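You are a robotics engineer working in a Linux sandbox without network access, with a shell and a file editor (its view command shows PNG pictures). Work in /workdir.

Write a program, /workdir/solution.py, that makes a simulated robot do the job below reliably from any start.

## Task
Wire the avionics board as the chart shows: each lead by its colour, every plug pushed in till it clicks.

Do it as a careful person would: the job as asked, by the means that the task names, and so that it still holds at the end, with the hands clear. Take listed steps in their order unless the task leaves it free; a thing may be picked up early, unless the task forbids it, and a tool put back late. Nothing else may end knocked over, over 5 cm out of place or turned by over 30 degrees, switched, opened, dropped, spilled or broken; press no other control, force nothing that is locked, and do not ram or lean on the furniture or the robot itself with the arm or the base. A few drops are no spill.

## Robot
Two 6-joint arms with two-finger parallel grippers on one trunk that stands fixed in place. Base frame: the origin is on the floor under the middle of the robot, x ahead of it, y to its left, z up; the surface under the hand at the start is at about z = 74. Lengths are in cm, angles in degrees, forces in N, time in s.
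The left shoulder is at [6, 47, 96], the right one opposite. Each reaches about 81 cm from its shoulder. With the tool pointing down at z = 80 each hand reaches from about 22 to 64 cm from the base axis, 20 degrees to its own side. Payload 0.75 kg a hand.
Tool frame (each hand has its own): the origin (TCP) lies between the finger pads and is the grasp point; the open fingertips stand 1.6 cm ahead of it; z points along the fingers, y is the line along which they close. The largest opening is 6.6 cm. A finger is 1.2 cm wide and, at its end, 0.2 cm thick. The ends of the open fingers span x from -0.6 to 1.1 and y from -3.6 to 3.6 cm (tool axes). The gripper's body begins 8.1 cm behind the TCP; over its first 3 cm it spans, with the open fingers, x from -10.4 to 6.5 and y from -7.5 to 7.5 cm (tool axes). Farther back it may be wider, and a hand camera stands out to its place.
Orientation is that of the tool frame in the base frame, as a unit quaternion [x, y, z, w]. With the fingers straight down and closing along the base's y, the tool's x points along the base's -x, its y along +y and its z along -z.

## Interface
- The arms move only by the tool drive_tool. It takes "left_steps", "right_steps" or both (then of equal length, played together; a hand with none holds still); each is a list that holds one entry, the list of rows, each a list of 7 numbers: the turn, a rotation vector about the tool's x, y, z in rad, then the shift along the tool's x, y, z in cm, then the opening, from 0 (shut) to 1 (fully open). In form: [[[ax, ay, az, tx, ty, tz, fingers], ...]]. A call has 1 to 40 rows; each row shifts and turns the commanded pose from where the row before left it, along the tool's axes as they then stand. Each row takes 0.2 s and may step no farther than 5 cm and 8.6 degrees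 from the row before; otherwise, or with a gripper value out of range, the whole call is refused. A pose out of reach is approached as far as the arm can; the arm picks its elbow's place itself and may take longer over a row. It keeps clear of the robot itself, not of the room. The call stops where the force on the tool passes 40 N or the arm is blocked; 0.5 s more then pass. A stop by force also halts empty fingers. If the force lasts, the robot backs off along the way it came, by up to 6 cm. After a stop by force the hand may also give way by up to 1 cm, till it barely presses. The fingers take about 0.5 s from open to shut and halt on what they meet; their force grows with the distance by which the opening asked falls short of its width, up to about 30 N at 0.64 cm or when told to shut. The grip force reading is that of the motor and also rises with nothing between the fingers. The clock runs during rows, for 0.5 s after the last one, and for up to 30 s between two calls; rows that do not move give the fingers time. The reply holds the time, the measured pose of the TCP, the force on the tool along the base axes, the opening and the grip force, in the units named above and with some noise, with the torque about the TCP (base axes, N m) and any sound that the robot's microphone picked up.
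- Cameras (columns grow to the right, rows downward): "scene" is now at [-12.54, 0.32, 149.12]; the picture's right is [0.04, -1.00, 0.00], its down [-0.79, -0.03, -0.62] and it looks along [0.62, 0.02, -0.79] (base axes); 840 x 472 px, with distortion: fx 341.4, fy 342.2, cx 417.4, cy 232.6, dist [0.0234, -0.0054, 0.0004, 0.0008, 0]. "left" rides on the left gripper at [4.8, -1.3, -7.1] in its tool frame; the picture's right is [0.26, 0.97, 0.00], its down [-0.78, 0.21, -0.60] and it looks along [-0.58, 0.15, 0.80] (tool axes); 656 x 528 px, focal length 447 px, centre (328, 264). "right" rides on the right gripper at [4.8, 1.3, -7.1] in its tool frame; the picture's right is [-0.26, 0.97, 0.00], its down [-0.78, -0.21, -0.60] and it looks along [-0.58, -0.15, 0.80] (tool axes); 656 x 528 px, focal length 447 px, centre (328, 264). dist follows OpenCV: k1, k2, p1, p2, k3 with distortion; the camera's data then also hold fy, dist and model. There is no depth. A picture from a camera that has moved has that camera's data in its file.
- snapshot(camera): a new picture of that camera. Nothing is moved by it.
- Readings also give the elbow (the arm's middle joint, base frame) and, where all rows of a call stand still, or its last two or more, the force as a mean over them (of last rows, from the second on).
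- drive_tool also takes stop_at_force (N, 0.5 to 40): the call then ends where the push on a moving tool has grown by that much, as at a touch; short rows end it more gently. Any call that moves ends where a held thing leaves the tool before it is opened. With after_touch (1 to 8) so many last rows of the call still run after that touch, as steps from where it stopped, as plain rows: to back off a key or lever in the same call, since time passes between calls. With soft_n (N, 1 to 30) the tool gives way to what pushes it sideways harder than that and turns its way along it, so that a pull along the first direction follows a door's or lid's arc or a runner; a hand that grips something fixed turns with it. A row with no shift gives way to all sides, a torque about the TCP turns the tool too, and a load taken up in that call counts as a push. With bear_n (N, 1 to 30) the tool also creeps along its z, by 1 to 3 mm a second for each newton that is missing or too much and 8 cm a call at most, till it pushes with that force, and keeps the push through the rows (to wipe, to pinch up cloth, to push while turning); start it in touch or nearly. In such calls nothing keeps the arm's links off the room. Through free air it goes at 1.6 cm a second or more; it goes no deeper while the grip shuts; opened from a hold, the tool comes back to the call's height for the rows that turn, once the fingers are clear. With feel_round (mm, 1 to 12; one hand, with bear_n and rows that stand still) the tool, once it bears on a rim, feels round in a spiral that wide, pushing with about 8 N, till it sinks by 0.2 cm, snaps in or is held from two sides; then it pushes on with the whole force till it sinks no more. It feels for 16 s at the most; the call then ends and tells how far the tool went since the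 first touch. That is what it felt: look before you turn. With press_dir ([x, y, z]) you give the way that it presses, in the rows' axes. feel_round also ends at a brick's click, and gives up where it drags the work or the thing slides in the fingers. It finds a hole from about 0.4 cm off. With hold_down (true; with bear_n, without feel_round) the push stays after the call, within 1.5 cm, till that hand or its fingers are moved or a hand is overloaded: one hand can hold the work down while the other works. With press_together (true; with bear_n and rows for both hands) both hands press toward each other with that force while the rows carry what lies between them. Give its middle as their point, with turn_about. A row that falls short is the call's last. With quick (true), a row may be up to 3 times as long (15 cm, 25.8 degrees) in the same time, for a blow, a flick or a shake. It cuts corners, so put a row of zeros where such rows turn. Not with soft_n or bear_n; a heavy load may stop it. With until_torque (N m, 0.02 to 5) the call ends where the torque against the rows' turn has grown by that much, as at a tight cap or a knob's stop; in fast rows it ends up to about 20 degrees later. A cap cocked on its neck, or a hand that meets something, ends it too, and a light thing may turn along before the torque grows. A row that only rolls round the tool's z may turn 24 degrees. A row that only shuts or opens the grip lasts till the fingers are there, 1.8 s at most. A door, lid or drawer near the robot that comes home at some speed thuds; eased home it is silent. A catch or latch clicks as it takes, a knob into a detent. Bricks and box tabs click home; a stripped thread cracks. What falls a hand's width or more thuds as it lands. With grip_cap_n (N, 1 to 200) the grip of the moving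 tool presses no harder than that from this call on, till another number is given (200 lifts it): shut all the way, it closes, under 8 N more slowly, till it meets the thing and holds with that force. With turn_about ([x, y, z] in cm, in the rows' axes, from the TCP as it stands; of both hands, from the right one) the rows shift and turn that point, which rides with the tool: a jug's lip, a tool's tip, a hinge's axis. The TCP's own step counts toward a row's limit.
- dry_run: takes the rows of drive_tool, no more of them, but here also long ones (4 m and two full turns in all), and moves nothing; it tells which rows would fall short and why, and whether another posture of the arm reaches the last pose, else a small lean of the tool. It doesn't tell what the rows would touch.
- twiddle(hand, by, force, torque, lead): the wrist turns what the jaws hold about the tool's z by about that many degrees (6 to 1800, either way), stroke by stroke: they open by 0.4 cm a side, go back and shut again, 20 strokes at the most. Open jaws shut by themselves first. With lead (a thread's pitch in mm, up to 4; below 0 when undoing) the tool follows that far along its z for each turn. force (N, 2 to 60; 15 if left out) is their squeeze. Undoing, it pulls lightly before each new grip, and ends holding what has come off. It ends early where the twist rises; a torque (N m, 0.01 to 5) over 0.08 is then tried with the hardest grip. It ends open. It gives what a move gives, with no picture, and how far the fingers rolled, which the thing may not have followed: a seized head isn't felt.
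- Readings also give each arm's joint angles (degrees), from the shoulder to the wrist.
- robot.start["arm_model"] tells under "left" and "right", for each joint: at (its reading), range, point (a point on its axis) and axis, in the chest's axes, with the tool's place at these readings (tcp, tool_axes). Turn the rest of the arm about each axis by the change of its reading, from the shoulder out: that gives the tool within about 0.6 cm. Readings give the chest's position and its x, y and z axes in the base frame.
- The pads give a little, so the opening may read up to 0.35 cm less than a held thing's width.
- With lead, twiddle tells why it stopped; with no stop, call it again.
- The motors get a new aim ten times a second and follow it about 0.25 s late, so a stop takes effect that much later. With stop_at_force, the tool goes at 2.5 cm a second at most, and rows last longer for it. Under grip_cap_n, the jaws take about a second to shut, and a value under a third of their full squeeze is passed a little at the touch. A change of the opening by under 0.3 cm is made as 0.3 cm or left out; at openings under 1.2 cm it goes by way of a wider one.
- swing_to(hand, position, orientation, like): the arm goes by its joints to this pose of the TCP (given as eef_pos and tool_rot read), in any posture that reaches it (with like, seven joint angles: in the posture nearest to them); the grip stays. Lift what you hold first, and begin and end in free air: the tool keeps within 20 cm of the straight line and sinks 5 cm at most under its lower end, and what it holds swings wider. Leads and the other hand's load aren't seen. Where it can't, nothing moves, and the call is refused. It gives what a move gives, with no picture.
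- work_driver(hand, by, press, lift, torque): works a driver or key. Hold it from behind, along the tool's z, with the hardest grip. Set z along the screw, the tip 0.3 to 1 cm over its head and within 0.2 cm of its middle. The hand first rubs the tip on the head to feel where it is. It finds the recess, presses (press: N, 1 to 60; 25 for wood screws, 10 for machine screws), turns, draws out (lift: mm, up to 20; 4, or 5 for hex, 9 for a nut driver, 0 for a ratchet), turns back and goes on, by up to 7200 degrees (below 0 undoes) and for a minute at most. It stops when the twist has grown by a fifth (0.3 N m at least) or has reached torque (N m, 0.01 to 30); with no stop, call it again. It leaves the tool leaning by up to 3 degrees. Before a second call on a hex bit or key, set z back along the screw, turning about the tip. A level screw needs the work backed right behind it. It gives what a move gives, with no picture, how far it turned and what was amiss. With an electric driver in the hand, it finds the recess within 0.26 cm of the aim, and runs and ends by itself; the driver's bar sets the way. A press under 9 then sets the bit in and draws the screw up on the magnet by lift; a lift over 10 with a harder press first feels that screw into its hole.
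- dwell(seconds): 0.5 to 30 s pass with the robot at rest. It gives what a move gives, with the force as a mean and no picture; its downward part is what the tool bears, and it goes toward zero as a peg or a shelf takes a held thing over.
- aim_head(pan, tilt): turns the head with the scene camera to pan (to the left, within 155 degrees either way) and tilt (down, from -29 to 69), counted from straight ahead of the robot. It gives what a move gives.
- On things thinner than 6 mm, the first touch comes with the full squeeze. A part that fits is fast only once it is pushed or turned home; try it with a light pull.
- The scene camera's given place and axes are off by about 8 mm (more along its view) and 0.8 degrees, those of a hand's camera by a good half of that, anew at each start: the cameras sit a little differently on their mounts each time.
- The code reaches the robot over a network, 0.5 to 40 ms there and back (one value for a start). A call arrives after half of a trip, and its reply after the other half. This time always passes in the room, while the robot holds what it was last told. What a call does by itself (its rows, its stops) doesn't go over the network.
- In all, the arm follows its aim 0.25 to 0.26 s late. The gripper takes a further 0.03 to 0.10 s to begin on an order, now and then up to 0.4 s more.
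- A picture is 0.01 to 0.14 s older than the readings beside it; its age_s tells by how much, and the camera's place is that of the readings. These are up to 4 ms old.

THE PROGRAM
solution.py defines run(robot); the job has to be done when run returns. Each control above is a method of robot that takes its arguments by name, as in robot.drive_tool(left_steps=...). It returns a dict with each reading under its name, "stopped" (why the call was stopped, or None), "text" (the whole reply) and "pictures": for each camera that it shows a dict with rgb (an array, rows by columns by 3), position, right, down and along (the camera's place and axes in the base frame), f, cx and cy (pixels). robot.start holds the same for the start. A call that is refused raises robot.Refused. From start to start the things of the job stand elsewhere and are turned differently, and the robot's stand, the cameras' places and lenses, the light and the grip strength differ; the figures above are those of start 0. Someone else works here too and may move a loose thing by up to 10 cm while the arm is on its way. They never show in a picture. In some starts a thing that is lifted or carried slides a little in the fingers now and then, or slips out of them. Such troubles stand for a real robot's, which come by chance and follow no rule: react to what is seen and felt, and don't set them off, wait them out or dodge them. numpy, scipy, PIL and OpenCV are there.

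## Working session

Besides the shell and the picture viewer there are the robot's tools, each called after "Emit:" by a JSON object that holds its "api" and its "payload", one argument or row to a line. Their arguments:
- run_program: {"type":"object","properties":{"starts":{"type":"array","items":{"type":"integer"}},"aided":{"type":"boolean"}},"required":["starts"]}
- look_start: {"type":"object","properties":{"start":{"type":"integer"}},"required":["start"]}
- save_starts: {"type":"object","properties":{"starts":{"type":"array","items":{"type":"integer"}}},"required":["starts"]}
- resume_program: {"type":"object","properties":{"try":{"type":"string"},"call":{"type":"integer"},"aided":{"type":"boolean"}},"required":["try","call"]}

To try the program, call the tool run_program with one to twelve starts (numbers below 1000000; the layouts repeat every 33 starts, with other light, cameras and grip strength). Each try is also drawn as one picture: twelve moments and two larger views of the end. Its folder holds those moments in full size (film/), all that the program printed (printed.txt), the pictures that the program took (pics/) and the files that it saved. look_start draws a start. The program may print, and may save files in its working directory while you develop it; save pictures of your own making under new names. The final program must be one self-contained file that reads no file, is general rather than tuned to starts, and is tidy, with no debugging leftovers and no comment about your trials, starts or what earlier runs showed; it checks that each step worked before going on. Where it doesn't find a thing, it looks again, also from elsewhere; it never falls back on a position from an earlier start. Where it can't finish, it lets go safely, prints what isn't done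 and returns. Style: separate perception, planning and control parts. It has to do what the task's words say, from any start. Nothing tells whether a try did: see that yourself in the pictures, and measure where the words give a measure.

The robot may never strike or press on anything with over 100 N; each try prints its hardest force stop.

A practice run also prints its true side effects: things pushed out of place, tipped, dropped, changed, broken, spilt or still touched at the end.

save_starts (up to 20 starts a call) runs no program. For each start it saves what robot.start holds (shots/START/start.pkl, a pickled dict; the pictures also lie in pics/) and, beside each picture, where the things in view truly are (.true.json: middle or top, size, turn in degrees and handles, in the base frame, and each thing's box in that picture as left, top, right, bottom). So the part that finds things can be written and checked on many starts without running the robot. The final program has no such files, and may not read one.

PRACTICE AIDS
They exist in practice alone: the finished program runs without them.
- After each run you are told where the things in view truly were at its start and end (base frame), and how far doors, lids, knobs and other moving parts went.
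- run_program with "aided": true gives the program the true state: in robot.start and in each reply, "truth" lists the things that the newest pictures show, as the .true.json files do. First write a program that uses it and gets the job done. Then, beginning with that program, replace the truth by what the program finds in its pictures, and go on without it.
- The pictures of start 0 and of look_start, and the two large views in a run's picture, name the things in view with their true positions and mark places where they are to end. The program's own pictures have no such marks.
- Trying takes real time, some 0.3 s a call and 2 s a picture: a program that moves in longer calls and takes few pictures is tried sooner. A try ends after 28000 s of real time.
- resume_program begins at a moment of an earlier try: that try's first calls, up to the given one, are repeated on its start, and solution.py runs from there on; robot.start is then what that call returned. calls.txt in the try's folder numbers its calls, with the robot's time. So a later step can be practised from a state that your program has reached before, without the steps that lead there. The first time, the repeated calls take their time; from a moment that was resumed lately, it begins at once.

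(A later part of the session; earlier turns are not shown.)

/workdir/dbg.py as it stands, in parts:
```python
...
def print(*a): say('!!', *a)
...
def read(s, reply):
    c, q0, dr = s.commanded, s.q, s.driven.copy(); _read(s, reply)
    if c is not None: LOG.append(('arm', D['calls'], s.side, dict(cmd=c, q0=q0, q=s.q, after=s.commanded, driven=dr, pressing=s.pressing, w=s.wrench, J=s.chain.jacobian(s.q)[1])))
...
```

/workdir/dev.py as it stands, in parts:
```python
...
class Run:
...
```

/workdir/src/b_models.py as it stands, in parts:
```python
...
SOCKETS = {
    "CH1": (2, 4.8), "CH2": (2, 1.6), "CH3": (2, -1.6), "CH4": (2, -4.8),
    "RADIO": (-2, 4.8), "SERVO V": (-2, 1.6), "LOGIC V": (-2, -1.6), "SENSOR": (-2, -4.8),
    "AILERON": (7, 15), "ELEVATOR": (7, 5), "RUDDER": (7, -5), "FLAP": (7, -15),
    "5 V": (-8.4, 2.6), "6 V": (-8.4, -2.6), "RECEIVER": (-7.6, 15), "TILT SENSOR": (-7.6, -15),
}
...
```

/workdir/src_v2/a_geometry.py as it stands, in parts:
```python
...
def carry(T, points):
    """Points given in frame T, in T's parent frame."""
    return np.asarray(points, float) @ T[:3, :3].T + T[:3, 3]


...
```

```bash
cd /workdir; sed -n 290,560p src/h_skills.py; cat dbg.py full.py dev.py
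```

```text
            stance = self.planner.stance(holder, shifted(axes, place - carry(self.free_end(axes, hold), MIDDLE)), 1.2)
            if stance.cost < 15:
                azimuths = -OUTWARD[taker] * np.arange(0, 101, 20)
                grasps = self.hanging_grasps(taker, self.free_end(stance.tool, hold), grip, [stance], azimuths)
                options += [(stance.cost + grasp.cost, stance.tool, grasp.tool) for grasp in grasps]
        best = cheapest(options)
        if best is None:
            raise Setback("no place to pass the lead")
        return best[1:]

    def hoist(self, side, goal):
        """Lifts the lead to the goal's height, as near above where it lies as the arm can."""
        now = self.hands.tool(side)
        back = -(now @ self.holds[side].grip)[:3, 2] * [1, 1, 0]
        options = []
        for ahead, share, tilt in product((0, 8, 16), (0, 0.3, 0.6), (0, 15, 30)):
            place = (1 - share) * (now[:3, 3] + ahead * back) + share * goal[:3, 3]
            tool = pose(tool_axes(azimuth_of(now[:3, 1]) - 90, tilt), (*place[:2], goal[2, 3]))
            options.append((self.planner.stance(side, tool, 1.2).cost + 10 * share - 0.1 * ahead, tool))
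        best = cheapest(options)
        if best:
            self.travel({side: best[1]}, speed=20, smooth=True)

    def pass_free_end(self, holder, wanted):
        """Lets the lead hang from one hand, and takes its free end with the other."""
        high, low = self.passing(holder, wanted.grip)
        if self.hands.tool(holder)[2, 3] < high[2, 3] - 8:
            self.hoist(holder, high)
        self.travel({holder: high}, speed=20, smooth=True)
        expected = Sighting(self.free_end(self.hands.tool(holder), self.holds[holder]), spread((2, 2, 1.5), (5, 5, 25)))
        self.take_hanging(OTHER[holder], expected, wanted, low)

    def watch_hanging(self, side, expected, doubt, tolerance):
        """A sighting of a hanging plug that agrees with the one before, so that it has stopped swinging."""
        misses = 0
        for pause in (0.5, 1.3, 0.8, 2.2, 1.7, 3.1, 2.5, 3.5):
            self.check_holds()
            picture = self.hands.look(side)
            seen = (find_plug(picture, self.lead, Sighting(expected.pose, doubt))
                    or find_plug(picture, self.lead, Sighting(expected.pose, doubt + spread(1.5, (6, 6, 15)))))
            if seen and np.linalg.norm(seen.middle - expected.middle) < tolerance and expected.mark:
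                return seen
            expected, misses = seen or expected, misses + (seen is None)
            if misses > 2:
                break
            self.hands.wait(pause)
        raise Setback("the hanging plug is not to be seen at rest")

    def take_hanging(self, side, expected, wanted, tool):
        """Takes a plug that hangs about where expected, or its cord, from about this tool pose."""
        holder, azimuth, foreseen = self.stance_now(OTHER[side]), azimuth_of(tool[:3, 2]), expected.pose
        hold, sink = self.holds[holder.side], UP * (CORD_GRIP[2] - PLUG_GRIP[2]) * wanted.by_cord
        twist = hold.twist
        looks = ((10, expected.covariance, 0.8), (4.5, spread(0.5, (3, 3, 12)), 0.7), (0, spread(0.25, (2, 2, 8)), 0.45))
        for distance, doubt, tolerance in looks[:2 if wanted.by_cord else 3]:
            self.arms[side].opening = (4.5 if distance > 5 else 3.5) / FULL_GAP
            if distance > 5:
                self.travel({side: shifted(self.stand_off(tool, distance), sink)})
            else:
                self.hands.move(side, shifted(self.stand_off(tool, distance), sink), speed=12)
            expected = self.watch_hanging(side, expected, doubt, tolerance)
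            if not self.lead.plug.round:
                hold.twist = twist + (azimuth_of(expected.pose[:3, 1]) - azimuth_of(foreseen[:3, 1]) + 90) % 180 - 90
            stance = best_stance(self.hanging_grasps(side, expected.pose, wanted.grip, [holder], [azimuth]))
            if stance is None or angle_between(stance.tool[:3, 2], tool[:3, 2]) > 45:
                raise Setback("the plug hangs out of reach")
            tool = stance.tool
        self.hands.settle(side, tool, PINCH, 0.2, 3)
        self.close_on(side, Hold(inverse(self.hands.tool(side)) @ tool @ wanted.grip, wanted.by_cord))
        if not wanted.by_cord:
            self.measure_hold(side, self.hands.look(side))

    def take_over(self, helper, wanted):
        """With one end seated, takes the plug that dangles under the helper's fingers; the helper lets go."""
        hold, taker, anchor = self.holds[helper], OTHER[helper], self.anchors()[0]
        options = []
        for bearing, (radius, height), azimuth in product(range(90, 271, 30), ((9, 10), (5, 12)), range(20, 121, 20)):
            place = anchor + radius * heading(bearing) + height * UP
            stance = self.planner.stance(helper, hold.upright_tool(place, -azimuth * OUTWARD[helper]), CORD_WIDTH)
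            if stance.cost < 15:
                cord = np.column_stack([np.linspace(anchor, place, 8)[:6], np.zeros(6)])
                for grasp in self.hanging_grasps(taker, stance.tool @ hold.grip, wanted.grip, [stance],
                                                 -OUTWARD[taker] * np.arange(0, 121, 20)):
                    if grasp.cost < np.inf:
                        options.append((stance.cost + grasp.cost + crowding(gap_between(grasp.balls, cord), -9, 3), stance.tool, grasp.tool))
        best = cheapest(options)
        if best is None:
            raise Setback("no place to take the plug over")
        self.travel({helper: best[1]}, speed=15)
        self.take_hanging(taker, Sighting(self.hands.tool(helper) @ hold.grip, spread(0.9, (8, 8, 25))), wanted, best[2])
        self.let_go(helper)
        self.rest(helper)

    def release_end(self, side):
        """With the lead in both hands, brings one hand under the other and lets its end hang."""
        keeper, hold = OTHER[side], self.holds[side]
        high, low = self.passing(keeper, grip_pose(PLUG_GRIP, SLANT))
        end = carry(self.free_end(high, self.holds[keeper]), CORD_END)
        low = shifted(low, end - carry(low, hold.cord_end()))
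        if self.hands.tool(side)[2, 3] > self.hands.tool(keeper)[2, 3] - 8:
            level = (high[2, 3] - low[2, 3]) / 2
            self.travel({keeper: shifted(high, [0, 7 * OUTWARD[keeper], -level]), side: shifted(low, [0, 7 * OUTWARD[side], level])})
        self.travel({keeper: high, side: low}, speed=12)
        self.let_go(side)

    # ---- plugging in

    def seatings(self, side, socket, grip, seated):
        """Stances with a plug in this grip home in the socket."""
        board = azimuth_of(self.calibration.board()[:3, 0])
        if self.lead.plug.round:
            grip = pose(frame_along(grip[:3, 2], [0, 1, 0]), grip[:3, 3])
        gap = Hold(grip).width(self.lead.plug) + 0.5
        for azimuth in range(-100, 101, 10) if self.lead.plug.round else (0, 180):
            tool = upright(self.calibration.socket(socket), board + azimuth) @ inverse(grip)
            yield self.planner.stance(side, tool, gap, seated=seated)

    def waiting_places(self, side, holds, working):
        """Costed poses in which a hand keeps its end near while the other works in the given stance."""
        hold, now = holds[side], self.hands.tool(side)[:3, 3]
        others = [working] + [self.planner.stance(working.side, shifted(working.tool, up * UP - back * working.tool[:3, 2]), 2)
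                              for up, back in ((7, 0), (1.5, 3.5))]
        anchor = carry(working.tool, holds[working.side].cord_end())
        rings = ((12, 8), (9, 11)) if hold.by_cord else ((14, 6), (12, 10))
        for bearing, (radius, height), azimuth in product(range(30, 211, 30), rings, range(-10, 111, 30)):
            place = anchor + radius * heading(bearing * OUTWARD[side]) + height * UP
            stance = self.planner.stance(side, hold.upright_tool(place, -azimuth * OUTWARD[side]), 1.2, others)
            yield stance.cost + 0.05 * np.linalg.norm(place - now), stance.tool

    def go_to_work(self, working, hold, tool):
        """Brings a hand to a pose near its working stance, and the other to rest or, with its end, to a place to wait."""
        side, other = working.side, OTHER[working.side]
        if other not in self.holds:
            return self.travel({side: tool, other: self.rest_pose(other)}, speed=15)
        places = sorted(self.waiting_places(other, {**self.holds, side: hold}, working), key=first)
        if places[0][0] == np.inf:
            raise Setback("no room for the other hand")
        self.travel({side: tool, other: places[0][1]}, speed=15)

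    def plug_in(self, side, socket):
        working = best_stance(self.seatings(side, socket, self.holds[side].grip, self.planner.seated))
        if working is None:
            raise Setback(f"the {side} hand can't get at {socket}")
        self.go_to_work(working, self.holds[side], shifted(working.tool, 7 * UP))
        self.push_home(side, socket, azimuth_of((working.tool @ self.holds[side].grip)[:3, 1]) - 90)
        self.let_go(side)
        self.rest(side)

    def tip_offset(self, side, socket):
        """Where the held plug's tip is, seen from the socket's mouth."""
        return carry(self.hands.tool(side) @ self.holds[side].grip, self.lead.plug.tip) - self.calibration.socket(socket)

    def tool_for_tip(self, side, socket, azimuth, offset):
        """The tool's pose with the held plug upright and its tip at an offset from the socket's mouth."""
        shoulder = self.calibration.socket(socket) + offset + self.lead.plug.tip
        return upright(shoulder, azimuth) @ inverse(self.holds[side].grip)

    def push_home(self, side, socket, azimuth):
        """From above the socket: sees where plug and socket are, and pushes the plug in till it clicks."""
        plug, clicks = self.lead.plug, self.hands.clicks
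        for _ in range(2):
            self.hands.move(side, self.tool_for_tip(side, socket, azimuth, 0.9 * UP), speed=10)
            picture = self.hands.look(side)
            if not self.measure_hold(side, picture):
                raise Setback("the plug is not to be seen in the fingers")
            self.calibration.observe(side, self.arms[side].q, picture, [socket], 1)
            home = self.tool_for_tip(side, socket, azimuth, -plug.tip)
            if self.planner.stance(side, shifted(home, 0.3 * UP), plug.width).cost == np.inf:
                raise Setback("the plug has shifted in the fingers")
            self.hands.settle(side, self.tool_for_tip(side, socket, azimuth, 0.25 * UP), carry(self.holds[side].grip, plug.tip), 0.13)
            if self.feel_for_mouth(side, socket, azimuth):
                self.bear_down(side, socket, azimuth)
            self.hands.relax(side)
            if self.hands.clicks > clicks:
                self.planner.seated[socket] = plug
                return
            self.draw_out(side, socket)
        raise Setback(f"no click from {socket}")

    def feel_for_mouth(self, side, socket, azimuth):
        """Slides the pin about under a light push. Tells whether it has sunk into the socket."""
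        tip, lead_on = carry(self.holds[side].grip, self.lead.plug.tip), np.zeros(3)
        rings = [radius * heading(a) for radius, step in ((0.16, 60), (0.32, 45)) for a in range(0, 360, step)]
        for spot in [np.zeros(3)] * 3 + rings:
            now = self.tip_offset(side, socket)
            slide = (spot - now) * [1, 1, 0] * (now[2] < 0.1)
            tool = self.tool_for_tip(side, socket, azimuth, spot + lead_on + UP * min(now[2], -0.1))
            self.hands.press(side, tool, tip, 6, slide)
            now = self.tip_offset(side, socket)
            if now[2] < -0.36:
                return True
            lead_on = np.clip(lead_on + 0.4 * (spot - now) * [1, 1, 0], -0.25, 0.25)
        return False

    def bear_down(self, side, socket, azimuth):
        """With the pin in the socket, pushes harder and harder, and at last rocks a little, till the plug clicks."""
        tip, clicks = carry(self.holds[side].grip, self.lead.plug.tip), self.hands.clicks
        entry = self.tip_offset(side, socket) * [1, 1, 0]
        straight = [(newtons, 0 * UP) for newtons in (10, 15, 20, 25)]
        rocking = [(25, 0.2 * heading(azimuth + a)) for a in (0, 180, 90, 270)] + [(30, 0 * UP)]
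        for newtons, aside in straight + rocking:
            tool = self.tool_for_tip(side, socket, azimuth, entry + aside + self.tip_offset(side, socket) * UP)
            self.hands.press(side, tool, tip, newtons, aside / 2)
            if self.hands.clicks > clicks:
                return

    def draw_out(self, side, socket):
        """Pulls the held plug straight up till its pin is clear of the socket."""
        start, tip = self.hands.tool(side), carry(self.holds[side].grip, self.lead.plug.tip)
        for newtons in (5, 10, 15, 20, 25, 30, 34):
            if self.tip_offset(side, socket)[2] < -0.1:
                self.hands.press(side, shifted(start, (self.hands.tool(side) - start)[:3, 3] * UP), tip, -newtons)
        self.hands.relax(side)
        self.check_holds()
        if self.tip_offset(side, socket)[2] < -0.1:
            raise Setback(f"the plug is stuck in {socket}")
        self.hands.move(side, shifted(self.hands.tool(side), 2 * UP), speed=8)

    def unplug(self, socket, hold, working):
        """Takes a seated plug in the given stance and pulls it out."""
        side, plug = working.side, self.lead.plug
        self.arms[side].opening = (hold.width(plug) + 1) / FULL_GAP
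        self.go_to_work(working, hold, self.drawn_back(working.tool, 1.3))
        self.hands.move(side, self.drawn_back(working.tool, 0.6), speed=10)
        seen = find_plug(self.hands.look(side), self.lead, Sighting(working.tool @ hold.grip, spread(0.2, 1.5)))
        if seen is None:
            raise Setback(f"the plug in {socket} is not to be seen")
        tool = shifted(working.tool, seen.middle - carry(working.tool @ hold.grip, MIDDLE))
        self.hands.settle(side, tool, PINCH, 0.12)
        self.close_on(side, Hold(inverse(self.hands.tool(side)) @ tool @ hold.grip))
        try:
            self.draw_out(side, socket)
        except Setback:
            if side in self.holds:
                self.hands.relax(side)
                self.let_go(side)
            raise
        del self.planner.seated[socket]
        self.hands.move(side, shifted(self.hands.tool(side), 4 * UP), speed=10)
        self.measure_hold(side, self.hands.look(side))

    # ---- giving up

    def lay_down(self):
        """Lowers what is in hand, beside the board if the cord allows it, and lets go."""
        if len(self.holds) == 2:
            self.release_end(min(SIDES, key=lambda side: self.hands.tool(side)[2, 3]))
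        board = self.calibration.board()
        for side, hold in list(self.holds.items()):
            options = []
            for x, y, azimuth in product((-12, -6, 0), range(-28, 29, 7), (0, 40, 80)):
                place = carry(board, [x, y, 0])
                depth = floor_depth(board, place)
                height = carry(inverse(hold.grip), hold.cord_end())[2] - self.lead.plug.pin_length
                tool = hold.upright_tool(place + UP * (0.5 - depth - height), -azimuth * OUTWARD[side])
                if self.overstretch({side: tool}) <= 0:
                    options.append((self.planner.stance(side, tool, 3).cost - 3 * depth, tool))
            best = cheapest(options)
            if best:
                self.travel({side: shifted(best[1], 5 * UP)}, speed=12)
                self.hands.move(side, best[1], speed=8)
            self.let_go(side)

# ---- debugging hooks (development only)
import pickle, time, traceback
np.set_printoptions(precision=2, suppress=True, linewidth=200)
LOG = []; D = {'n': 0, 't': 0, 'truth': None, 'calls': 0}; OUT = open('dbg.txt', 'w')
_print = print
def say(*a): _print('%5.0f c%d' % (D['t'], D['calls']), *a, file=OUT, flush=True)
def print(*a): say('!!', *a)
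class Spy:
    def __init__(s, robot): s._r = robot; s.start = robot.start; s.Refused = robot.Refused
    def __getattr__(s, name):
        f = getattr(s._r, name)
        def call(**kw):
            r = f(**kw); D['calls'] += 1; D['t'] = r.get('t', D['t'])
            if name == 'snapshot':
                D['n'] += 1; D['truth'] = r.get('truth'); p = r['pictures'][kw['camera']]
                D['meta'] = {k: v for k, v in p.items() if k != 'rgb'}; D['cam'] = kw['camera']
            else:
                ex = [l for l in r['text'].split('\n') if l and not l.startswith(('t:', 'left_', 'right_', 'chest', 'head ', 'left joints', 'right joints'))]
                if ex: say('>>', ' | '.join(ex)[:230])
                LOG.append(('call', D['calls'], name, {k: v for k, v in r.items() if k not in ('pictures', 'truth', 'text')}))
            return r
        return call
_read = Arm.read
def read(s, reply):
    c, q0, dr = s.commanded, s.q, s.driven.copy(); _read(s, reply)
    if c is not None: LOG.append(('arm', D['calls'], s.side, dict(cmd=c, q0=q0, q=s.q, after=s.commanded, driven=dr, pressing=s.pressing, w=s.wrench, J=s.chain.jacobian(s.q)[1])))
Arm.read = read
_look = Hands.look
def look(s, side):
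    p = _look(s, side); p.n = D['n']; p.truth = D['truth']; p.call = D['calls']
    LOG.append(('look', D['n'], dict(side=side, call=D['calls'], meta=D['meta'], pose=p.pose, gains=s.gains[side], mount=s.calibration.mount(side), gap=s.arms[side].gap, q=s.arms[side].q, truth=D['truth'], board=s.calibration.board(), tool=s.tool(side))))
    return p
Hands.look = look
def true_plug(p, lead, middle):
    ts = [t for t in (p.truth or []) if t['name'] == lead.colour + ' plug']
    return min(ts, key=lambda t: np.linalg.norm(np.array(t['centre']) - middle), default=None)
_find = find_plug
def find_plug(p, lead, expected):
    s = _find(p, lead, expected); LOG.append(('find', p.n, lead.colour, (expected.pose, expected.covariance), s and (s.pose, s.covariance, s.mark)))
    if s is None: say('  pic', p.n, 'NO', lead.colour, 'expected', expected.middle); return s
    c = carry(s.pose, (lead.plug.tip + CORD_END) / 2); t = true_plug(p, lead, c)
    say('  pic', p.n, 'mark %.2f' % s.mark, 'at', s.middle, 'moved', s.middle - expected.middle, 'tilt %.0f' % angle_between(s.pose[:3, 2], -UP),
        '' if lead.plug.round else 'roll %.0f' % np.degrees(twist_between(expected.pose, s.pose)[5]), *(('err', c - t['centre'], t['tilt']) if t else ()))
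    return s
_lying = lying_plugs
def lying_plugs(p, lead, z):
    f = _lying(p, lead, z)
    for s in f: LOG.append(('find', p.n, lead.colour, (s.pose, s.covariance), (s.pose, s.covariance, s.mark)))
    if f: say('  pic', p.n, 'lying', *[(s.middle[:2].round(1).tolist(), round(azimuth_of(s.pose[:3, 2])), round(s.mark, 2), round(float(clutter(p, lead, s)), 1)) for s in f])
    return f
_observe = Calibration.observe
def observe(s, side, q, p, names, least):
    before = inverse(s.tool(side, q)) @ s.board(); n = _observe(s, side, q, p, names, least)
    at = [*SOCKETS[names[0]], 0] if len(names) == 1 else [0, 0, 0]
    if least < 5 or n < 5: say('  pic', p.n, side, 'sockets', n, 'shift', s.tool(side, q)[:3, :3] @ (carry(inverse(s.tool(side, q)) @ s.board(), at) - carry(before, at)))
    return n
Calibration.observe = observe
_close = Skills.close_on
def close_on(s, side, hold):
    try: _close(s, side, hold)
    finally: say('  closed', side, s.arms[side].gap, 'grip', carry(hold.grip, CORD_GRIP if hold.by_cord else PLUG_GRIP), 'slant %.0f' % angle_between(hold.grip[:3, 2], UP), 'az %.0f' % azimuth_of(s.hands.tool(side)[:3, 2]), 'across' * bool(hold.across))
Skills.close_on = close_on
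_measure = Skills.measure_hold
def measure_hold(s, side, p):
    ok = _measure(s, side, p); g = s.holds[side].grip; say('  hold', side, ok, carry(g, PLUG_GRIP), 'slant %.0f' % angle_between(g[:3, 2], UP), 'gap', s.arms[side].gap); return ok
Skills.measure_hold = measure_hold
_settle = Hands.settle
def settle(s, side, tool, point, *a):
    c = D['calls']; _settle(s, side, tool, point, *a); LOG.append(('settle', D['calls'] - c, carry(s.tool(side), point) - carry(tool, point)))
    if a and a[0] < .18: say('  settled', D['calls'] - c, carry(s.tool(side), point) - carry(tool, point), 'az %.0f' % azimuth_of(tool[:3, 2]), 'q', np.degrees(s.arms[side].q).round())
Hands.settle = settle
_press = Hands.press
def press(s, side, tool, point, newtons, *a):
    def tip(): return min((carry(s.tool(side), point) - s.calibration.socket(n) for n in SOCKETS), key=np.linalg.norm)
    b = tip()
    try: _press(s, side, tool, point, newtons, *a)
    finally: say('  press', newtons, 'tip', tip(), 'F', s.arms[side].wrench[:3].round(), 'gap', s.arms[side].gap)
Hands.press = press
def trace(name):
    f = getattr(Job, name)
    def g(s, *a):
        say(name.upper(), s.lead and s.lead.colour, *[x for x in a if isinstance(x, (str, int))], *['cord' if x.by_cord else 'across' if x.across else 'plug' for x in a if isinstance(x, Hold)]); r = f(s, *a)
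        if name == 'plan': say('  plan %.1f' % r.cost, r.side, r.socket, {k: 'cord' * h.by_cord + ('across' if h.across else 'plug' * (not h.by_cord)) for k, h in r.holds.items()})
        return r
    setattr(Job, name, g)
for name in ('take_from_table', 'pass_free_end', 'take_over', 'release_end', 'plug_in', 'plan', 'recover', 'lay_down', 'unplug'):
    if hasattr(Job, name): trace(name)
def dump(k=None, name='log.pkl'):
    st = k and dict(state=k.calibration.state, cov=k.calibration.covariance, mounts=k.calibration.mounts, gains=k.hands.gains, wall=k.planner and k.planner.wall_y)
    pickle.dump((LOG, st), open(name, 'wb'))
def scene(k): k.hands.snapshot('scene'); say('  pic', D['n'], 'scene')
def overview(k):
    for side in SIDES[1:]:
        k.arms[side].opening = 1.0
        k.travel({side: k.viewing(side, k.calibration.board()[:3, 3] + 3 * UP, tool_axes(-20 * OUTWARD[side], 15), 32, 10)}); say('  pic', k.hands.look(side).n, 'overview'); k.rest(side)
def run(robot):
    k = Job(Spy(robot)); t0 = time.time()
    try:
        k.get_ready(); say('board', k.calibration.state[:4], 'wall', k.planner.wall_y)
        for lead in CHART:
            say('RESULT', lead.colour, k.wire(lead)); scene(k)
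        k.rest(*SIDES); overview(k)
    except Exception: say(traceback.format_exc())
    finally: dump(k); say('real', time.time() - t0)
import pickle,glob,json,sys,os,time
for f in sorted(glob.glob('/workdir/src/[0a-y]_*.py')): exec(compile(open(f).read(),f,'exec'))
np.set_printoptions(precision=2,suppress=True,linewidth=160)
def load(f): return pickle.load(open(f,'rb'))
def bgr(pic): return pic.rgb[:,:,::-1].clip(0,255).astype('u1').copy()
def draw_outline(im,pic,parts,T,col=(0,0,255),s=1):
    P,N,k=outline(pic,parts,T,120)
    for u in pic.pixels(carry(T,P)):
        if np.abs(u).max()<3000: cv2.circle(im,tuple(int(a) for a in (u+.5)*s*16-8),8,col,-1,cv2.LINE_AA,4)
def read_tool(r,h): return pose(Rotation.from_quat(r[h+'_tool_rot']).as_matrix(),r[h+'_eef_pos'])
def grid(ims,cols,scale=1,out='v/m.png'):
    ims=[cv2.resize(i,None,fx=scale,fy=scale,interpolation=cv2.INTER_AREA) for i in ims]
    H=max(i.shape[0] for i in ims);W=max(i.shape[1] for i in ims)
    ims=[np.pad(i,((0,H-i.shape[0]),(0,W-i.shape[1]),(0,0))) for i in ims]
    ims+=[ims[0]*0]*(-len(ims)%cols)
    cv2.imwrite(out,np.vstack([np.hstack(ims[i:i+cols]) for i in range(0,len(ims),cols)]))
class Run:
    def __init__(s,name):
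        s.dir=glob.glob(f'runs/{name}*')[0]; s.log,s.st=load(s.dir+'/log.pkl')
        s.looks={e[1]:e[2] for e in s.log if e[0]=='look'}; s.finds=[e[1:] for e in s.log if e[0]=='find']
        s.files=[f for f in sorted(glob.glob(s.dir+'/pics/*.png'),key=lambda f:int(os.path.basename(f).split('_')[0])) if not os.path.basename(f).startswith('000')]
    def raw(s,n): return cv2.imread(s.files[n-1])
    def pic(s,n):
        L=s.looks[n]; p=Picture({**L['meta'],'rgb':s.raw(n)[:,:,::-1]},L['gains']); p.pose=L['pose']; hide_fingers(p,L['mount'],L['gap']); return p
    def show(s,n,mask=False):
        if n not in s.looks: im=s.raw(n); im=cv2.resize(im[60:324,256:584],None,fx=2,fy=2,interpolation=cv2.INTER_CUBIC)
        else:
            p=s.pic(n); im=bgr(p)
            if mask: im[cv2.morphologyEx(p.hidden,cv2.MORPH_GRADIENT,np.ones((2,2)))>0]=(0,255,255)
            for m,col,e,r in s.finds:
                if m==n:
                    plug=[l for l in CHART if l.colour==col][0].plug
                    draw_outline(im,p,plug.parts,inverse(p.pose)@(r[0] if r else e[0]),(255,255,0) if r else (255,0,255))
            P=carry(inverse(p.pose)@s.looks[n]['board'],[(*v,0) for v in SOCKETS.values()])
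            for u in p.pixels(P[P[:,2]>3]): cv2.drawMarker(im,tuple(int(a) for a in np.rint(u)),(0,0,255),cv2.MARKER_CROSS,7)
            im=im[::-1,::-1].copy()
        cv2.putText(im,str(n),(5,25),0,.9,(0,0,255),2); return im
def scatter(x,y,c=None,title='',W=250,H=300,ylim=None):
    im=np.full((H,W,3),255,'u1'); x0,x1=x.min(),x.max(); y0,y1=ylim or (y.min(),y.max())
    X=lambda v:int(10+(v-x0)/(x1-x0+1e-9)*(W-20)); Y=lambda v:int(H-10-(v-y0)/(y1-y0+1e-9)*(H-35))
    cv2.line(im,(X(0),0),(X(0),H),(180,)*3); cv2.line(im,(0,Y(0)),(W,Y(0)),(180,)*3)
    for i in range(len(x)): cv2.circle(im,(X(x[i]),Y(y[i])),1,(0,0,0) if c is None else (0,0,255) if c[i]>0 else (255,0,0),-1)
    cv2.putText(im,f'{title} x{x0:.1f}..{x1:.1f} y{y0:.1f}..{y1:.1f}',(2,14),0,.42,(0,90,0)); cv2.rectangle(im,(0,0),(W-1,H-1),(0,0,0)); return im
```

```bash
cd /workdir; ls runs | tail -20; cat rep.sh; cat > t24.py <<'E'
from dev import *
for name,col in (('015_start0','yellow'),('015_start7','green'),('015_start12','yellow'),('015_start12','blue')):
    r=Run(name); print('==',name,col)
    last=None
    for n,L in r.looks.items():
        ts=[t for t in (L['truth'] or []) if t['name']==col+' plug' and t['centre'][2]<79.3 and t['centre'][2]>78 and t['tilt']<15 or t['name']==col+' plug' and t['centre'][2]<79.3 and t['centre'][2]>78]
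        s=[(np.round(t['centre'],2).tolist(),t['tilt']) for t in ts]
        if s and s!=last: print(n,L['call'],s)
        if s: last=s
E
python t24.py | head -80
```

```text
013_start23
013_start3
013_start4
013_start5
013_start6
013_start7
014_start1
014_start11
014_start16
014_start2
014_start3
014_start4
014_start6
014_start9
015_start0
015_start12
015_start16
015_start19
015_start5
015_start7
#!/bin/bash
# rep.sh RUN: setbacks and results of each start
for d in runs/$1_start*; do echo "== ${d#runs/} ok: $(grep -c 'RESULT.*True' $d/dbg.txt) $(grep 'RESULT.*False' $d/dbg.txt | awk '{print $4}' | tr '\n' ' ')"; grep -E "!!|Error|thud|leant" $d/dbg.txt | sed 's/  */ /g; s/ c[0-9]* / /; s/!! //; s/ lead:/:/; s/a move was stopped: stopped in row/stop/; s/(the readings.*//; s/; the commanded.*//' | cut -c1-${2:-100}; done
== 015_start0 yellow
82 365 [([50.3, 0.8, 78.3], 1)]
84 377 [([55.3, 11.0, 78.4], 1), ([50.3, 0.8, 78.3], 1)]
93 417 [([55.3, 11.0, 78.4], 1), ([50.3, 0.8, 78.3], 0)]
124 517 [([55.3, 11.0, 78.5], 1), ([50.3, 0.8, 78.3], 0)]
== 015_start7 green
37 130 [([45.3, -7.4, 78.3], 0)]
41 193 [([50.3, -14.1, 78.5], 2), ([45.3, -7.4, 78.3], 0)]
65 303 [([50.3, -14.0, 78.5], 1), ([45.3, -7.4, 78.3], 1)]
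== 015_start12 yellow
55 202 [([50.3, 1.0, 78.3], 1)]
57 216 [([50.3, 1.0, 78.3], 1), ([45.3, -9.2, 78.5], 1)]
89 379 [([50.3, 1.0, 78.3], 0), ([45.3, -9.2, 78.5], 1)]
== 015_start12 blue
64 250 [([45.3, -18.8, 78.4], 1)]
66 254 [([45.3, -18.8, 78.4], 0)]
69 264 [([45.3, -18.8, 78.4], 2)]
71 278 [([45.3, -18.8, 78.4], 1), ([50.3, -29.0, 78.3], 1)]
```

```bash
cd /workdir; show(){ awk -v a=$2 -v b=$3 '{c=substr($2,2)+0} c>=a&&c<=b' runs/015_start$1/dbg.txt | sed 's/  */ /g' | cut -c1-170; }; echo 0; show 0 366 378; echo 7; show 7 131 195; echo 12; show 12 203 217; show 12 235 251
```

```text
0
 495 c366 >> stops so far: 1, the hardest at 40 N
 495 c366 settled 1 [ 0.01 0.05 -0.05] az -0 q [ 48. 46. 83. -76. 36. 103.]
 496 c367 >> stops so far: 1, the hardest at 40 N
 496 c367 press 6 tip [-0.04 0.2 -0.49] F [-2. 3. 8.] gap 1.04
 498 c368 >> stops so far: 1, the hardest at 40 N
 498 c368 press 10 tip [-0.03 0.18 -0.94] F [-3. 2. 11.] gap 1.04
 499 c369 >> stops so far: 1, the hardest at 40 N
 499 c369 press 15 tip [-0.04 0.17 -1.26] F [-4. 5. 17.] gap 1.04
 500 c370 >> heard: snap | stops so far: 1, the hardest at 40 N
 500 c370 press 20 tip [ 0.04 0.19 -1.35] F [-7. 7. 25.] gap 1.05
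 501 c371 >> stops so far: 1, the hardest at 40 N
 502 c372 >> stops so far: 1, the hardest at 40 N
 503 c373 >> stops so far: 1, the hardest at 40 N
 506 c374 >> stops so far: 1, the hardest at 40 N
 506 c374 LAY_DOWN yellow
 506 c374 RESULT yellow True
 506 c375 pic 83 scene
 506 c375 pic 71 lying ([29.9, -38.9], -175, 1.0, 0.0) ([57.2, -37.0], 2, 0.94, 0.0)
 506 c375 pic 72 lying ([56.9, -37.3], 4, 0.96, 0.0) ([29.8, -39.2], -176, 0.95, 0.0)
 506 c375 TAKE_FROM_TABLE blue right
 514 c376 >> stops so far: 1, the hardest at 40 N
 514 c377 pic 84 mark 0.92 at [ 29.92 -39. 74.38] moved [ 0.05 -0.06 -0.13] tilt 88 err [ 0.07 0.08 -0.23] 90
 515 c378 >> stops so far: 1, the hardest at 40 N
7
 182 c134 settled 4 [-0.04 -0.14 -0.11] az 10 q [ 48. 36. 107. -103. 29. 130.]
 183 c135 press 6 tip [ 0.1 -0.02 -0.3 ] F [ 0. -2. 5.] gap 1.06
 184 c136 press 6 tip [ 0.1 -0.01 -0.43] F [3. 2. 6.] gap 1.06
 185 c137 press 10 tip [ 0.09 -0.03 -0.8 ] F [ 0. -1. 9.] gap 1.06
 186 c138 press 15 tip [ 0.1 -0. -1.02] F [-0. -1. 15.] gap 1.06
 188 c139 press 20 tip [ 0.14 0.01 -1.25] F [-2. -2. 22.] gap 1.06
 189 c140 press 25 tip [ 0.18 0.02 -1.28] F [-7. -4. 26.] gap 1.06
 190 c141 press 25 tip [ 0.19 0.01 -1.29] F [-9. -5. 30.] gap 1.06
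 191 c142 press 25 tip [ 0.17 -0.01 -1.32] F [ 2. 1. 26.] gap 1.06
 192 c143 press 25 tip [ 0.19 -0. -1.33] F [-9. -6. 30.] gap 1.06
 193 c144 press 25 tip [ 0.2 -0.01 -1.36] F [-4. -2. 29.] gap 1.06
 195 c145 press 30 tip [ 0.2 0.02 -1.4 ] F [-5. -4. 32.] gap 1.06
 197 c147 press -5 tip [ 0.17 -0.01 -1.33] F [-1. 1. -4.] gap 1.06
 198 c148 press -10 tip [ 0.17 -0.02 -1.24] F [ 1. 2. -10.] gap 1.06
 199 c149 press -15 tip [ 0.18 -0. -1.18] F [ -1. 1. -15.] gap 1.06
 200 c150 press -20 tip [ 0.18 -0. -1.14] F [ -1. 1. -16.] gap 1.06
 202 c151 press -25 tip [ 0.25 0.03 -1. ] F [ -8. -4. -14.] gap 1.06
 203 c152 press -30 tip [ 0.27 0.03 -0.97] F [ -6. -1. -18.] gap 1.06
 204 c153 press -34 tip [ 0.27 0.02 -0.86] F [ -4. -1. -17.] gap 1.06
 205 c154 !! green lead: the plug is stuck in RUDDER
 205 c154 RECOVER green
 206 c155 PLUG_IN green right RUDDER
 208 c158 pic 38 mark 0.55 at [ 50.31 -14.3 81.25] moved [-0.04 -0.01 0.11] tilt 2 err [ 0. -0.2 -0. ] 2
 208 c158 hold right True [-0.28 -0. 1.06] slant 54 gap 1.06
 208 c158 pic 38 right sockets 1 shift [ 0.02 -0. 0.02]
 212 c162 settled 4 [ 0.12 0.01 -0.08] az 9 q [ 48. 37. 107. -108. 31. 134.]
 213 c163 press 6 tip [ 0.06 -0.01 -0.28] F [-0. -2. 4.] gap 1.06
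 214 c164 press 6 tip [ 0.06 -0.04 -0.43] F [5. 2. 4.] gap 1.06
 216 c165 press 10 tip [ 0.05 -0.03 -0.71] F [2. 1. 6.] gap 1.06
 217 c166 press 15 tip [ 0.08 -0.02 -0.94] F [-2. 1. 11.] gap 1.06
 218 c167 press 20 tip [ 0.06 -0.05 -1.26] F [ 1. 1. 17.] gap 1.06
 219 c168 press 25 tip [ 0.1 -0.01 -1.28] F [-4. -3. 24.] gap 1.06
 220 c169 press 25 tip [ 0.15 -0. -1.3 ] F [-11. -8. 30.] gap 1.06
 221 c170 press 25 tip [ 0.13 -0.02 -1.29] F [ 5. 3. 20.] gap 1.06
 222 c171 press 25 tip [ 0.13 -0.02 -1.3 ] F [-2. -3. 26.] gap 1.06
 224 c172 press 25 tip [ 0.13 -0.02 -1.31] F [ 1. 1. 25.] gap 1.06
 225 c173 press 30 tip [ 0.13 -0.03 -1.31] F [ 2. -1. 27.] gap 1.06
 227 c175 press -5 tip [ 0.11 -0.02 -1.23] F [ 4. 2. -7.] gap 1.06
 228 c176 press -10 tip [ 0.1 0.01 -1.17] F [ 2. 3. -11.] gap 1.06
 230 c177 press -15 tip [ 0.18 0.01 -0.8 ] F [-5. -3. -8.] gap 1.06
 231 c178 press -20 tip [1.13 0.93 2.16] F [ 1. 1. -2.] gap 1.06
 234 c182 pic 39 mark 0.56 at [ 50.17 -14.16 81.03] moved [0.02 0. 0.05] tilt 4 err [ 0.05 -0.17 -0.02] 5
 234 c182 hold right True [-0.33 -0. 1.06] slant 59 gap 1.06
 234 c182 pic 39 right sockets 1 shift [-0. -0.01 -0.01]
 235 c183 settled 1 [-0.09 -0.03 -0.07] az 10 q [ 49. 38. 109. -116. 35. 144.]
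 236 c184 press 6 tip [ 0.11 -0.04 -0.36] F [-0. -1. 5.] gap 1.06
 237 c185 press 10 tip [ 0.14 -0.01 -0.84] F [-1. -2. 10.] gap 1.06
 238 c186 >> heard: snap
 238 c186 press 15 tip [ 0.17 -0.03 -1.32] F [-6. -3. 17.] gap 1.06
 246 c190 LAY_DOWN green
 246 c190 RESULT green True
 246 c191 pic 40 scene
 248 c193 pic 41 lying ([52.7, 20.1], 1, 1.0, 0.0) ([25.6, 19.7], -179, 0.82, 0.0)
 251 c195 pic 42 lying ([52.8, 20.1], 1, 0.97, 0.0) ([25.3, 19.8], -179, 0.91, 0.0)
12
 287 c203 >> stops so far: 1, the hardest at 40 N
 287 c204 >> stops so far: 1, the hardest at 40 N
 287 c204 settled 2 [-0.04 -0.04 -0.02] az -90 q [ 44. 60. 53. 57. 44. -82.]
 289 c205 >> stops so far: 1, the hardest at 40 N
 289 c205 press 6 tip [ 0.02 -0.09 -0.36] F [0. 1. 6.] gap 1.04
 290 c206 >> stops so far: 1, the hardest at 40 N
 290 c206 press 6 tip [ 0.02 -0.07 -0.4 ] F [ 6. -7. 3.] gap 1.04
 291 c207 >> stops so far: 1, the hardest at 40 N
 291 c207 press 10 tip [ 0.04 -0.08 -0.81] F [ 0. -0. 9.] gap 1.04
 292 c208 >> stops so far: 1, the hardest at 40 N
 292 c208 press 15 tip [ 0.05 -0.08 -1.22] F [-4. 4. 17.] gap 1.04
 293 c209 >> heard: snap | stops so far: 1, the hardest at 40 N
 293 c209 press 20 tip [ 0.07 -0.1 -1.24] F [-8. 10. 26.] gap 1.04
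 295 c210 >> stops so far: 1, the hardest at 40 N
 296 c211 >> stops so far: 1, the hardest at 40 N
 297 c212 >> stops so far: 1, the hardest at 40 N
 301 c213 >> stops so far: 1, the hardest at 40 N
 301 c213 LAY_DOWN yellow
 301 c213 RESULT yellow True
 301 c214 pic 56 scene
 301 c214 pic 31 lying ([36.8, -51.8], -160, 0.76, 0.0)
 301 c214 pic 32 lying ([34.7, -51.4], -177, 0.98, 0.0) ([63.3, -50.1], -9, 0.77, 0.0)
 301 c214 TAKE_FROM_TABLE blue right
 309 c215 >> stops so far: 1, the hardest at 40 N
 309 c216 pic 57 mark 0.96 at [ 34.8 -51.32 74.57] moved [ 0.06 0.12 -0.07] tilt 88 err [ 0.65 0.07 -0.04] 90
 311 c217 >> stops so far: 1, the hardest at 40 N
 335 c235 >> stops so far: 1, the hardest at 40 N
 335 c235 closed left 0.09 grip [ 0.09 -0. 0.93] slant 75 az -40 
 335 c235 PLAN blue
 335 c235 plan 14.4 right CH4 {'right': 'plug', 'left': 'cord'}
 335 c235 PLUG_IN blue right CH4
 339 c236 >> stops so far: 1, the hardest at 40 N
 340 c237 >> stops so far: 1, the hardest at 40 N
 340 c238 pic 63 mark 0.95 at [ 46.12 -18.58 80.95] moved [0.02 0.04 0.01] tilt 1 err [0.63 0.21 0. ] 2
 340 c238 hold right True [ 0.04 -0. 1.19] slant 49 gap 1.04
 340 c238 pic 63 right sockets 1 shift [-0.02 0.04 0.04]
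 341 c239 >> stops so far: 1, the hardest at 40 N
 341 c239 settled 1 [ 0.02 -0.01 0.04] az 70 q [ 22. 30. 115. 92. 37. -131.]
 343 c240 >> stops so far: 1, the hardest at 40 N
 343 c240 press 6 tip [ 0.01 0.09 -0.33] F [0. 1. 5.] gap 1.04
 344 c241 >> stops so far: 1, the hardest at 40 N
 344 c241 press 6 tip [ 0. 0.06 -0.49] F [2. 1. 6.] gap 1.04
 345 c242 >> stops so far: 1, the hardest at 40 N
 345 c242 press 10 tip [ 0. 0.08 -0.82] F [2. 1. 7.] gap 1.04
 346 c243 >> heard: snap | stops so far: 1, the hardest at 40 N
 346 c243 press 15 tip [-0.01 0.06 -1.31] F [4. 4. 9.] gap 1.04
 347 c244 >> stops so far: 1, the hardest at 40 N
 348 c245 >> stops so far: 1, the hardest at 40 N
 349 c246 >> stops so far: 1, the hardest at 40 N
 353 c247 >> stops so far: 1, the hardest at 40 N
 353 c247 TAKE_OVER blue left plug
 359 c248 >> stops so far: 1, the hardest at 40 N
 362 c249 >> stops so far: 1, the hardest at 40 N
 362 c250 pic 64 mark 0.96 at [ 46.2 -13.25 88.18] moved [ 0.09 0.57 -0.25] tilt 4 err [ 0.71 0.15 -0.07] 6
 364 c251 >> stops so far: 1, the hardest at 40 N
```

```bash
cd /workdir; sed -i 's/if l and not l.startswith((/if l and not l.startswith(("stops so far", /' dbg.py; cat > t25.py <<'E'
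from dev import *
import re
for d in sorted(glob.glob('runs/015_*')):
    r=Run(d[5:]); L=open(d+'/dbg.txt').read().split('\n'); cur=None
    for i,l in enumerate(L):
        if 'PLUG_IN' in l: cur=l.split()[3:]
        if 'heard: snap' in l:
            c=int(l.split()[1][1:]); col=cur[0]; sock=' '.join(cur[2:])
            zs=[]
            for n,K in r.looks.items():
                if K['call']>c:
                    s=carry(K['board'],[*SOCKETS[sock],0])
                    zs+=[(t['centre'][2],t['tilt']) for t in (K['truth'] or []) if t['name']==col+' plug' and np.linalg.norm(np.array(t['centre'][:2])-s[:2])<1.3 and t['centre'][2]<79.3]
            print(d[14:],col[:3],sock[:6],re.sub(' +',' ',L[i+1].split('press')[-1].split('gap')[0]),sorted(set(z for z,_ in zs)),sorted(set(z for _,z in zs)))
E
python t25.py | grep -E " (ora|gre|yel|blu) "; ls runs/015_start7 runs/015_start7/film
```

```text
0 ora ELEVAT  15 tip [ 0.03 0. -1.4 ] F [-2. -0. 14.]  [78.3] [0, 1]
0 ora CH3  15 tip [ 0.01 0.01 -1.37] F [-0. 2. 15.]  [78.3] [1]
0 gre CH2  15 tip [-0.07 -0.02 -1.38] F [ 2. -4. 11.]  [78.3] [0]
0 yel CH1  15 tip [ 0.03 -0.01 -1.37] F [ 1. 1. 13.]  [78.3] [0, 1]
0 yel AILERO  20 tip [ 0.04 0.19 -1.35] F [-7. 7. 25.]  [78.4, 78.5] [1]
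0 blu CH4  20 tip [ 0.05 -0.1 -1.41] F [-1. 2. 20.]  [78.3] [1]
0 blu FLAP  15 tip [ 0.04 -0.1 -1.26] F [ 4. 0. 10.]  [78.3] [0]
12 ora ELEVAT  15 tip [ 0.17 0.01 -1.45] F [-2. 4. 15.]  [78.3] [0]
12 ora CH3  15 tip [ 0.05 0.03 -1.35] F [1. 1. 9.]  [78.3] [1]
12 gre CH2  15 tip [ 0.06 0.05 -1.46] F [-2. 3. 15.]  [78.3] [1]
12 gre RUDDER  20 tip [ 0.04 0. -1.41] F [-1. -1. 21.]  [78.2] [0]
12 yel AILERO  20 tip [-0.03 0.04 -1.4 ] F [ 2. 2. 18.]  [78.3] [0, 1]
12 yel CH1  20 tip [ 0.07 -0.1 -1.24] F [-8. 10. 26.]  [78.5] [1]
12 blu CH4  15 tip [-0.01 0.06 -1.31] F [4. 4. 9.]  [78.4] [0, 1, 2]
12 blu FLAP  20 tip [-0.05 -0.02 -1.45] F [ 0. 1. 16.]  [78.3] [1]
16 ora CH3  20 tip [ 0.02 -0.11 -1.45] F [-0. -1. 19.]  [78.3] [0]
16 ora ELEVAT  15 tip [ 0.13 0.01 -1.4 ] F [ 0. -0. 12.]  [78.3] [1]
16 gre CH2  15 tip [ 0.01 -0.08 -1.4 ] F [ 1. -2. 13.]  [78.3] [1]
16 gre RUDDER  15 tip [ 0.03 -0.07 -1.38] F [-0. -0. 15.]  [78.3] [0]
16 yel CH1  20 tip [ 0.06 -0.04 -1.45] F [-1. 1. 20.]  [78.3] [0]
16 yel AILERO  20 tip [ 0.13 0.03 -1.43] F [ 1. 1. 16.]  [78.3] [0, 1]
16 blu CH4  15 tip [ 0.09 -0.01 -1.42] F [-2. 4. 15.]  [78.3] [1]
16 blu FLAP  20 tip [ 0.03 -0.1 -1.44] F [-1. 0. 19.]  [78.3] [1]
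19 ora ELEVAT  15 tip [ 0.11 -0.04 -1.45] F [-5. -5. 19.]  [78.3] [0]
19 ora CH3  15 tip [ 0.1 -0.06 -1.41] F [-6. 7. 17.]  [78.2, 78.3] [0, 1]
19 yel CH1  15 tip [ 0.06 -0.07 -1.44] F [ 1. -1. 14.]  [78.3] [0, 1]
19 yel AILERO  15 tip [ 0.04 0. -1.4 ] F [ 2. -1. 14.]  [78.3] [1]
19 blu CH4  25 tip [ 0.11 -0.14 -1.43] F [ 1. 0. 24.]  [78.3] [1]
19 blu FLAP  15 tip [ 0.01 -0. -1.47] F [ 0. -3. 18.]  [78.3] [0]
5 ora ELEVAT  15 tip [ 0.06 0. -1.44] F [-6. -4. 17.]  [78.3] [0, 1]
5 ora CH3  15 tip [ 0.07 -0.01 -1.45] F [-2. 0. 14.]  [78.3] [0, 1]
5 gre CH2  15 tip [ 0.09 -0.18 -1.5 ] F [-10. 9. 18.]  [78.3] [0, 1]
5 gre CH2  15 tip [ 0.11 -0.09 -1.41] F [-3. 3. 17.]  [78.3] [0]
5 yel CH1  15 tip [-0. 0.02 -1.44] F [ 3. 4. 11.]  [78.3] [0]
5 yel AILERO  15 tip [ 0.14 0.08 -1.44] F [ 1. -0. 11.]  [78.3] [1]
5 blu CH4  15 tip [ 0.29 0.04 -1.44] F [ 1. -0. 13.]  [78.3] [0, 1]
5 blu FLAP  15 tip [ 0.09 -0.07 -1.45] F [-4. -4. 15.]  [78.3] [1]
7 ora ELEVAT  20 tip [ 0.07 -0.06 -1.4 ] F [-2. -2. 19.]  [78.3] [0, 1]
7 ora CH3  15 tip [-0. 0.02 -1.42] F [-2. 2. 15.]  [78.3] [0, 1]
7 gre CH2  15 tip [-0.01 0.04 -1.39] F [ 1. -2. 12.]  [78.3] [0, 1]
7 gre RUDDER  15 tip [ 0.17 -0.03 -1.32] F [-6. -3. 17.]  [78.5] [1, 2]
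7 yel AILERO  15 tip [-0.01 -0.03 -1.42] F [-3. -3. 15.]  [78.3] [1]
7 yel CH1  20 tip [-0.03 0.07 -1.4 ] F [ 0. -1. 19.]  [78.3] [0]
7 blu CH4  25 tip [ 0.08 0.14 -1.5 ] F [ 10. -11. 20.]  [78.3] [1]
7 blu FLAP  20 tip [ 0.1 -0.11 -1.45] F [ 0. -1. 18.]  [78.3] [1]
runs/015_start7:
calls.txt
dbg.txt
film
film.png
log.pkl
pics
printed.txt
solution.py

runs/015_start7/film:
00_0s.png
01_48s.png
02_84s.png
03_139s.png
04_219s.png
05_304s.png
06_444s.png
07_557s.png
08_692s.png
09_815s.png
10_928s.png
11_1054s.png
```

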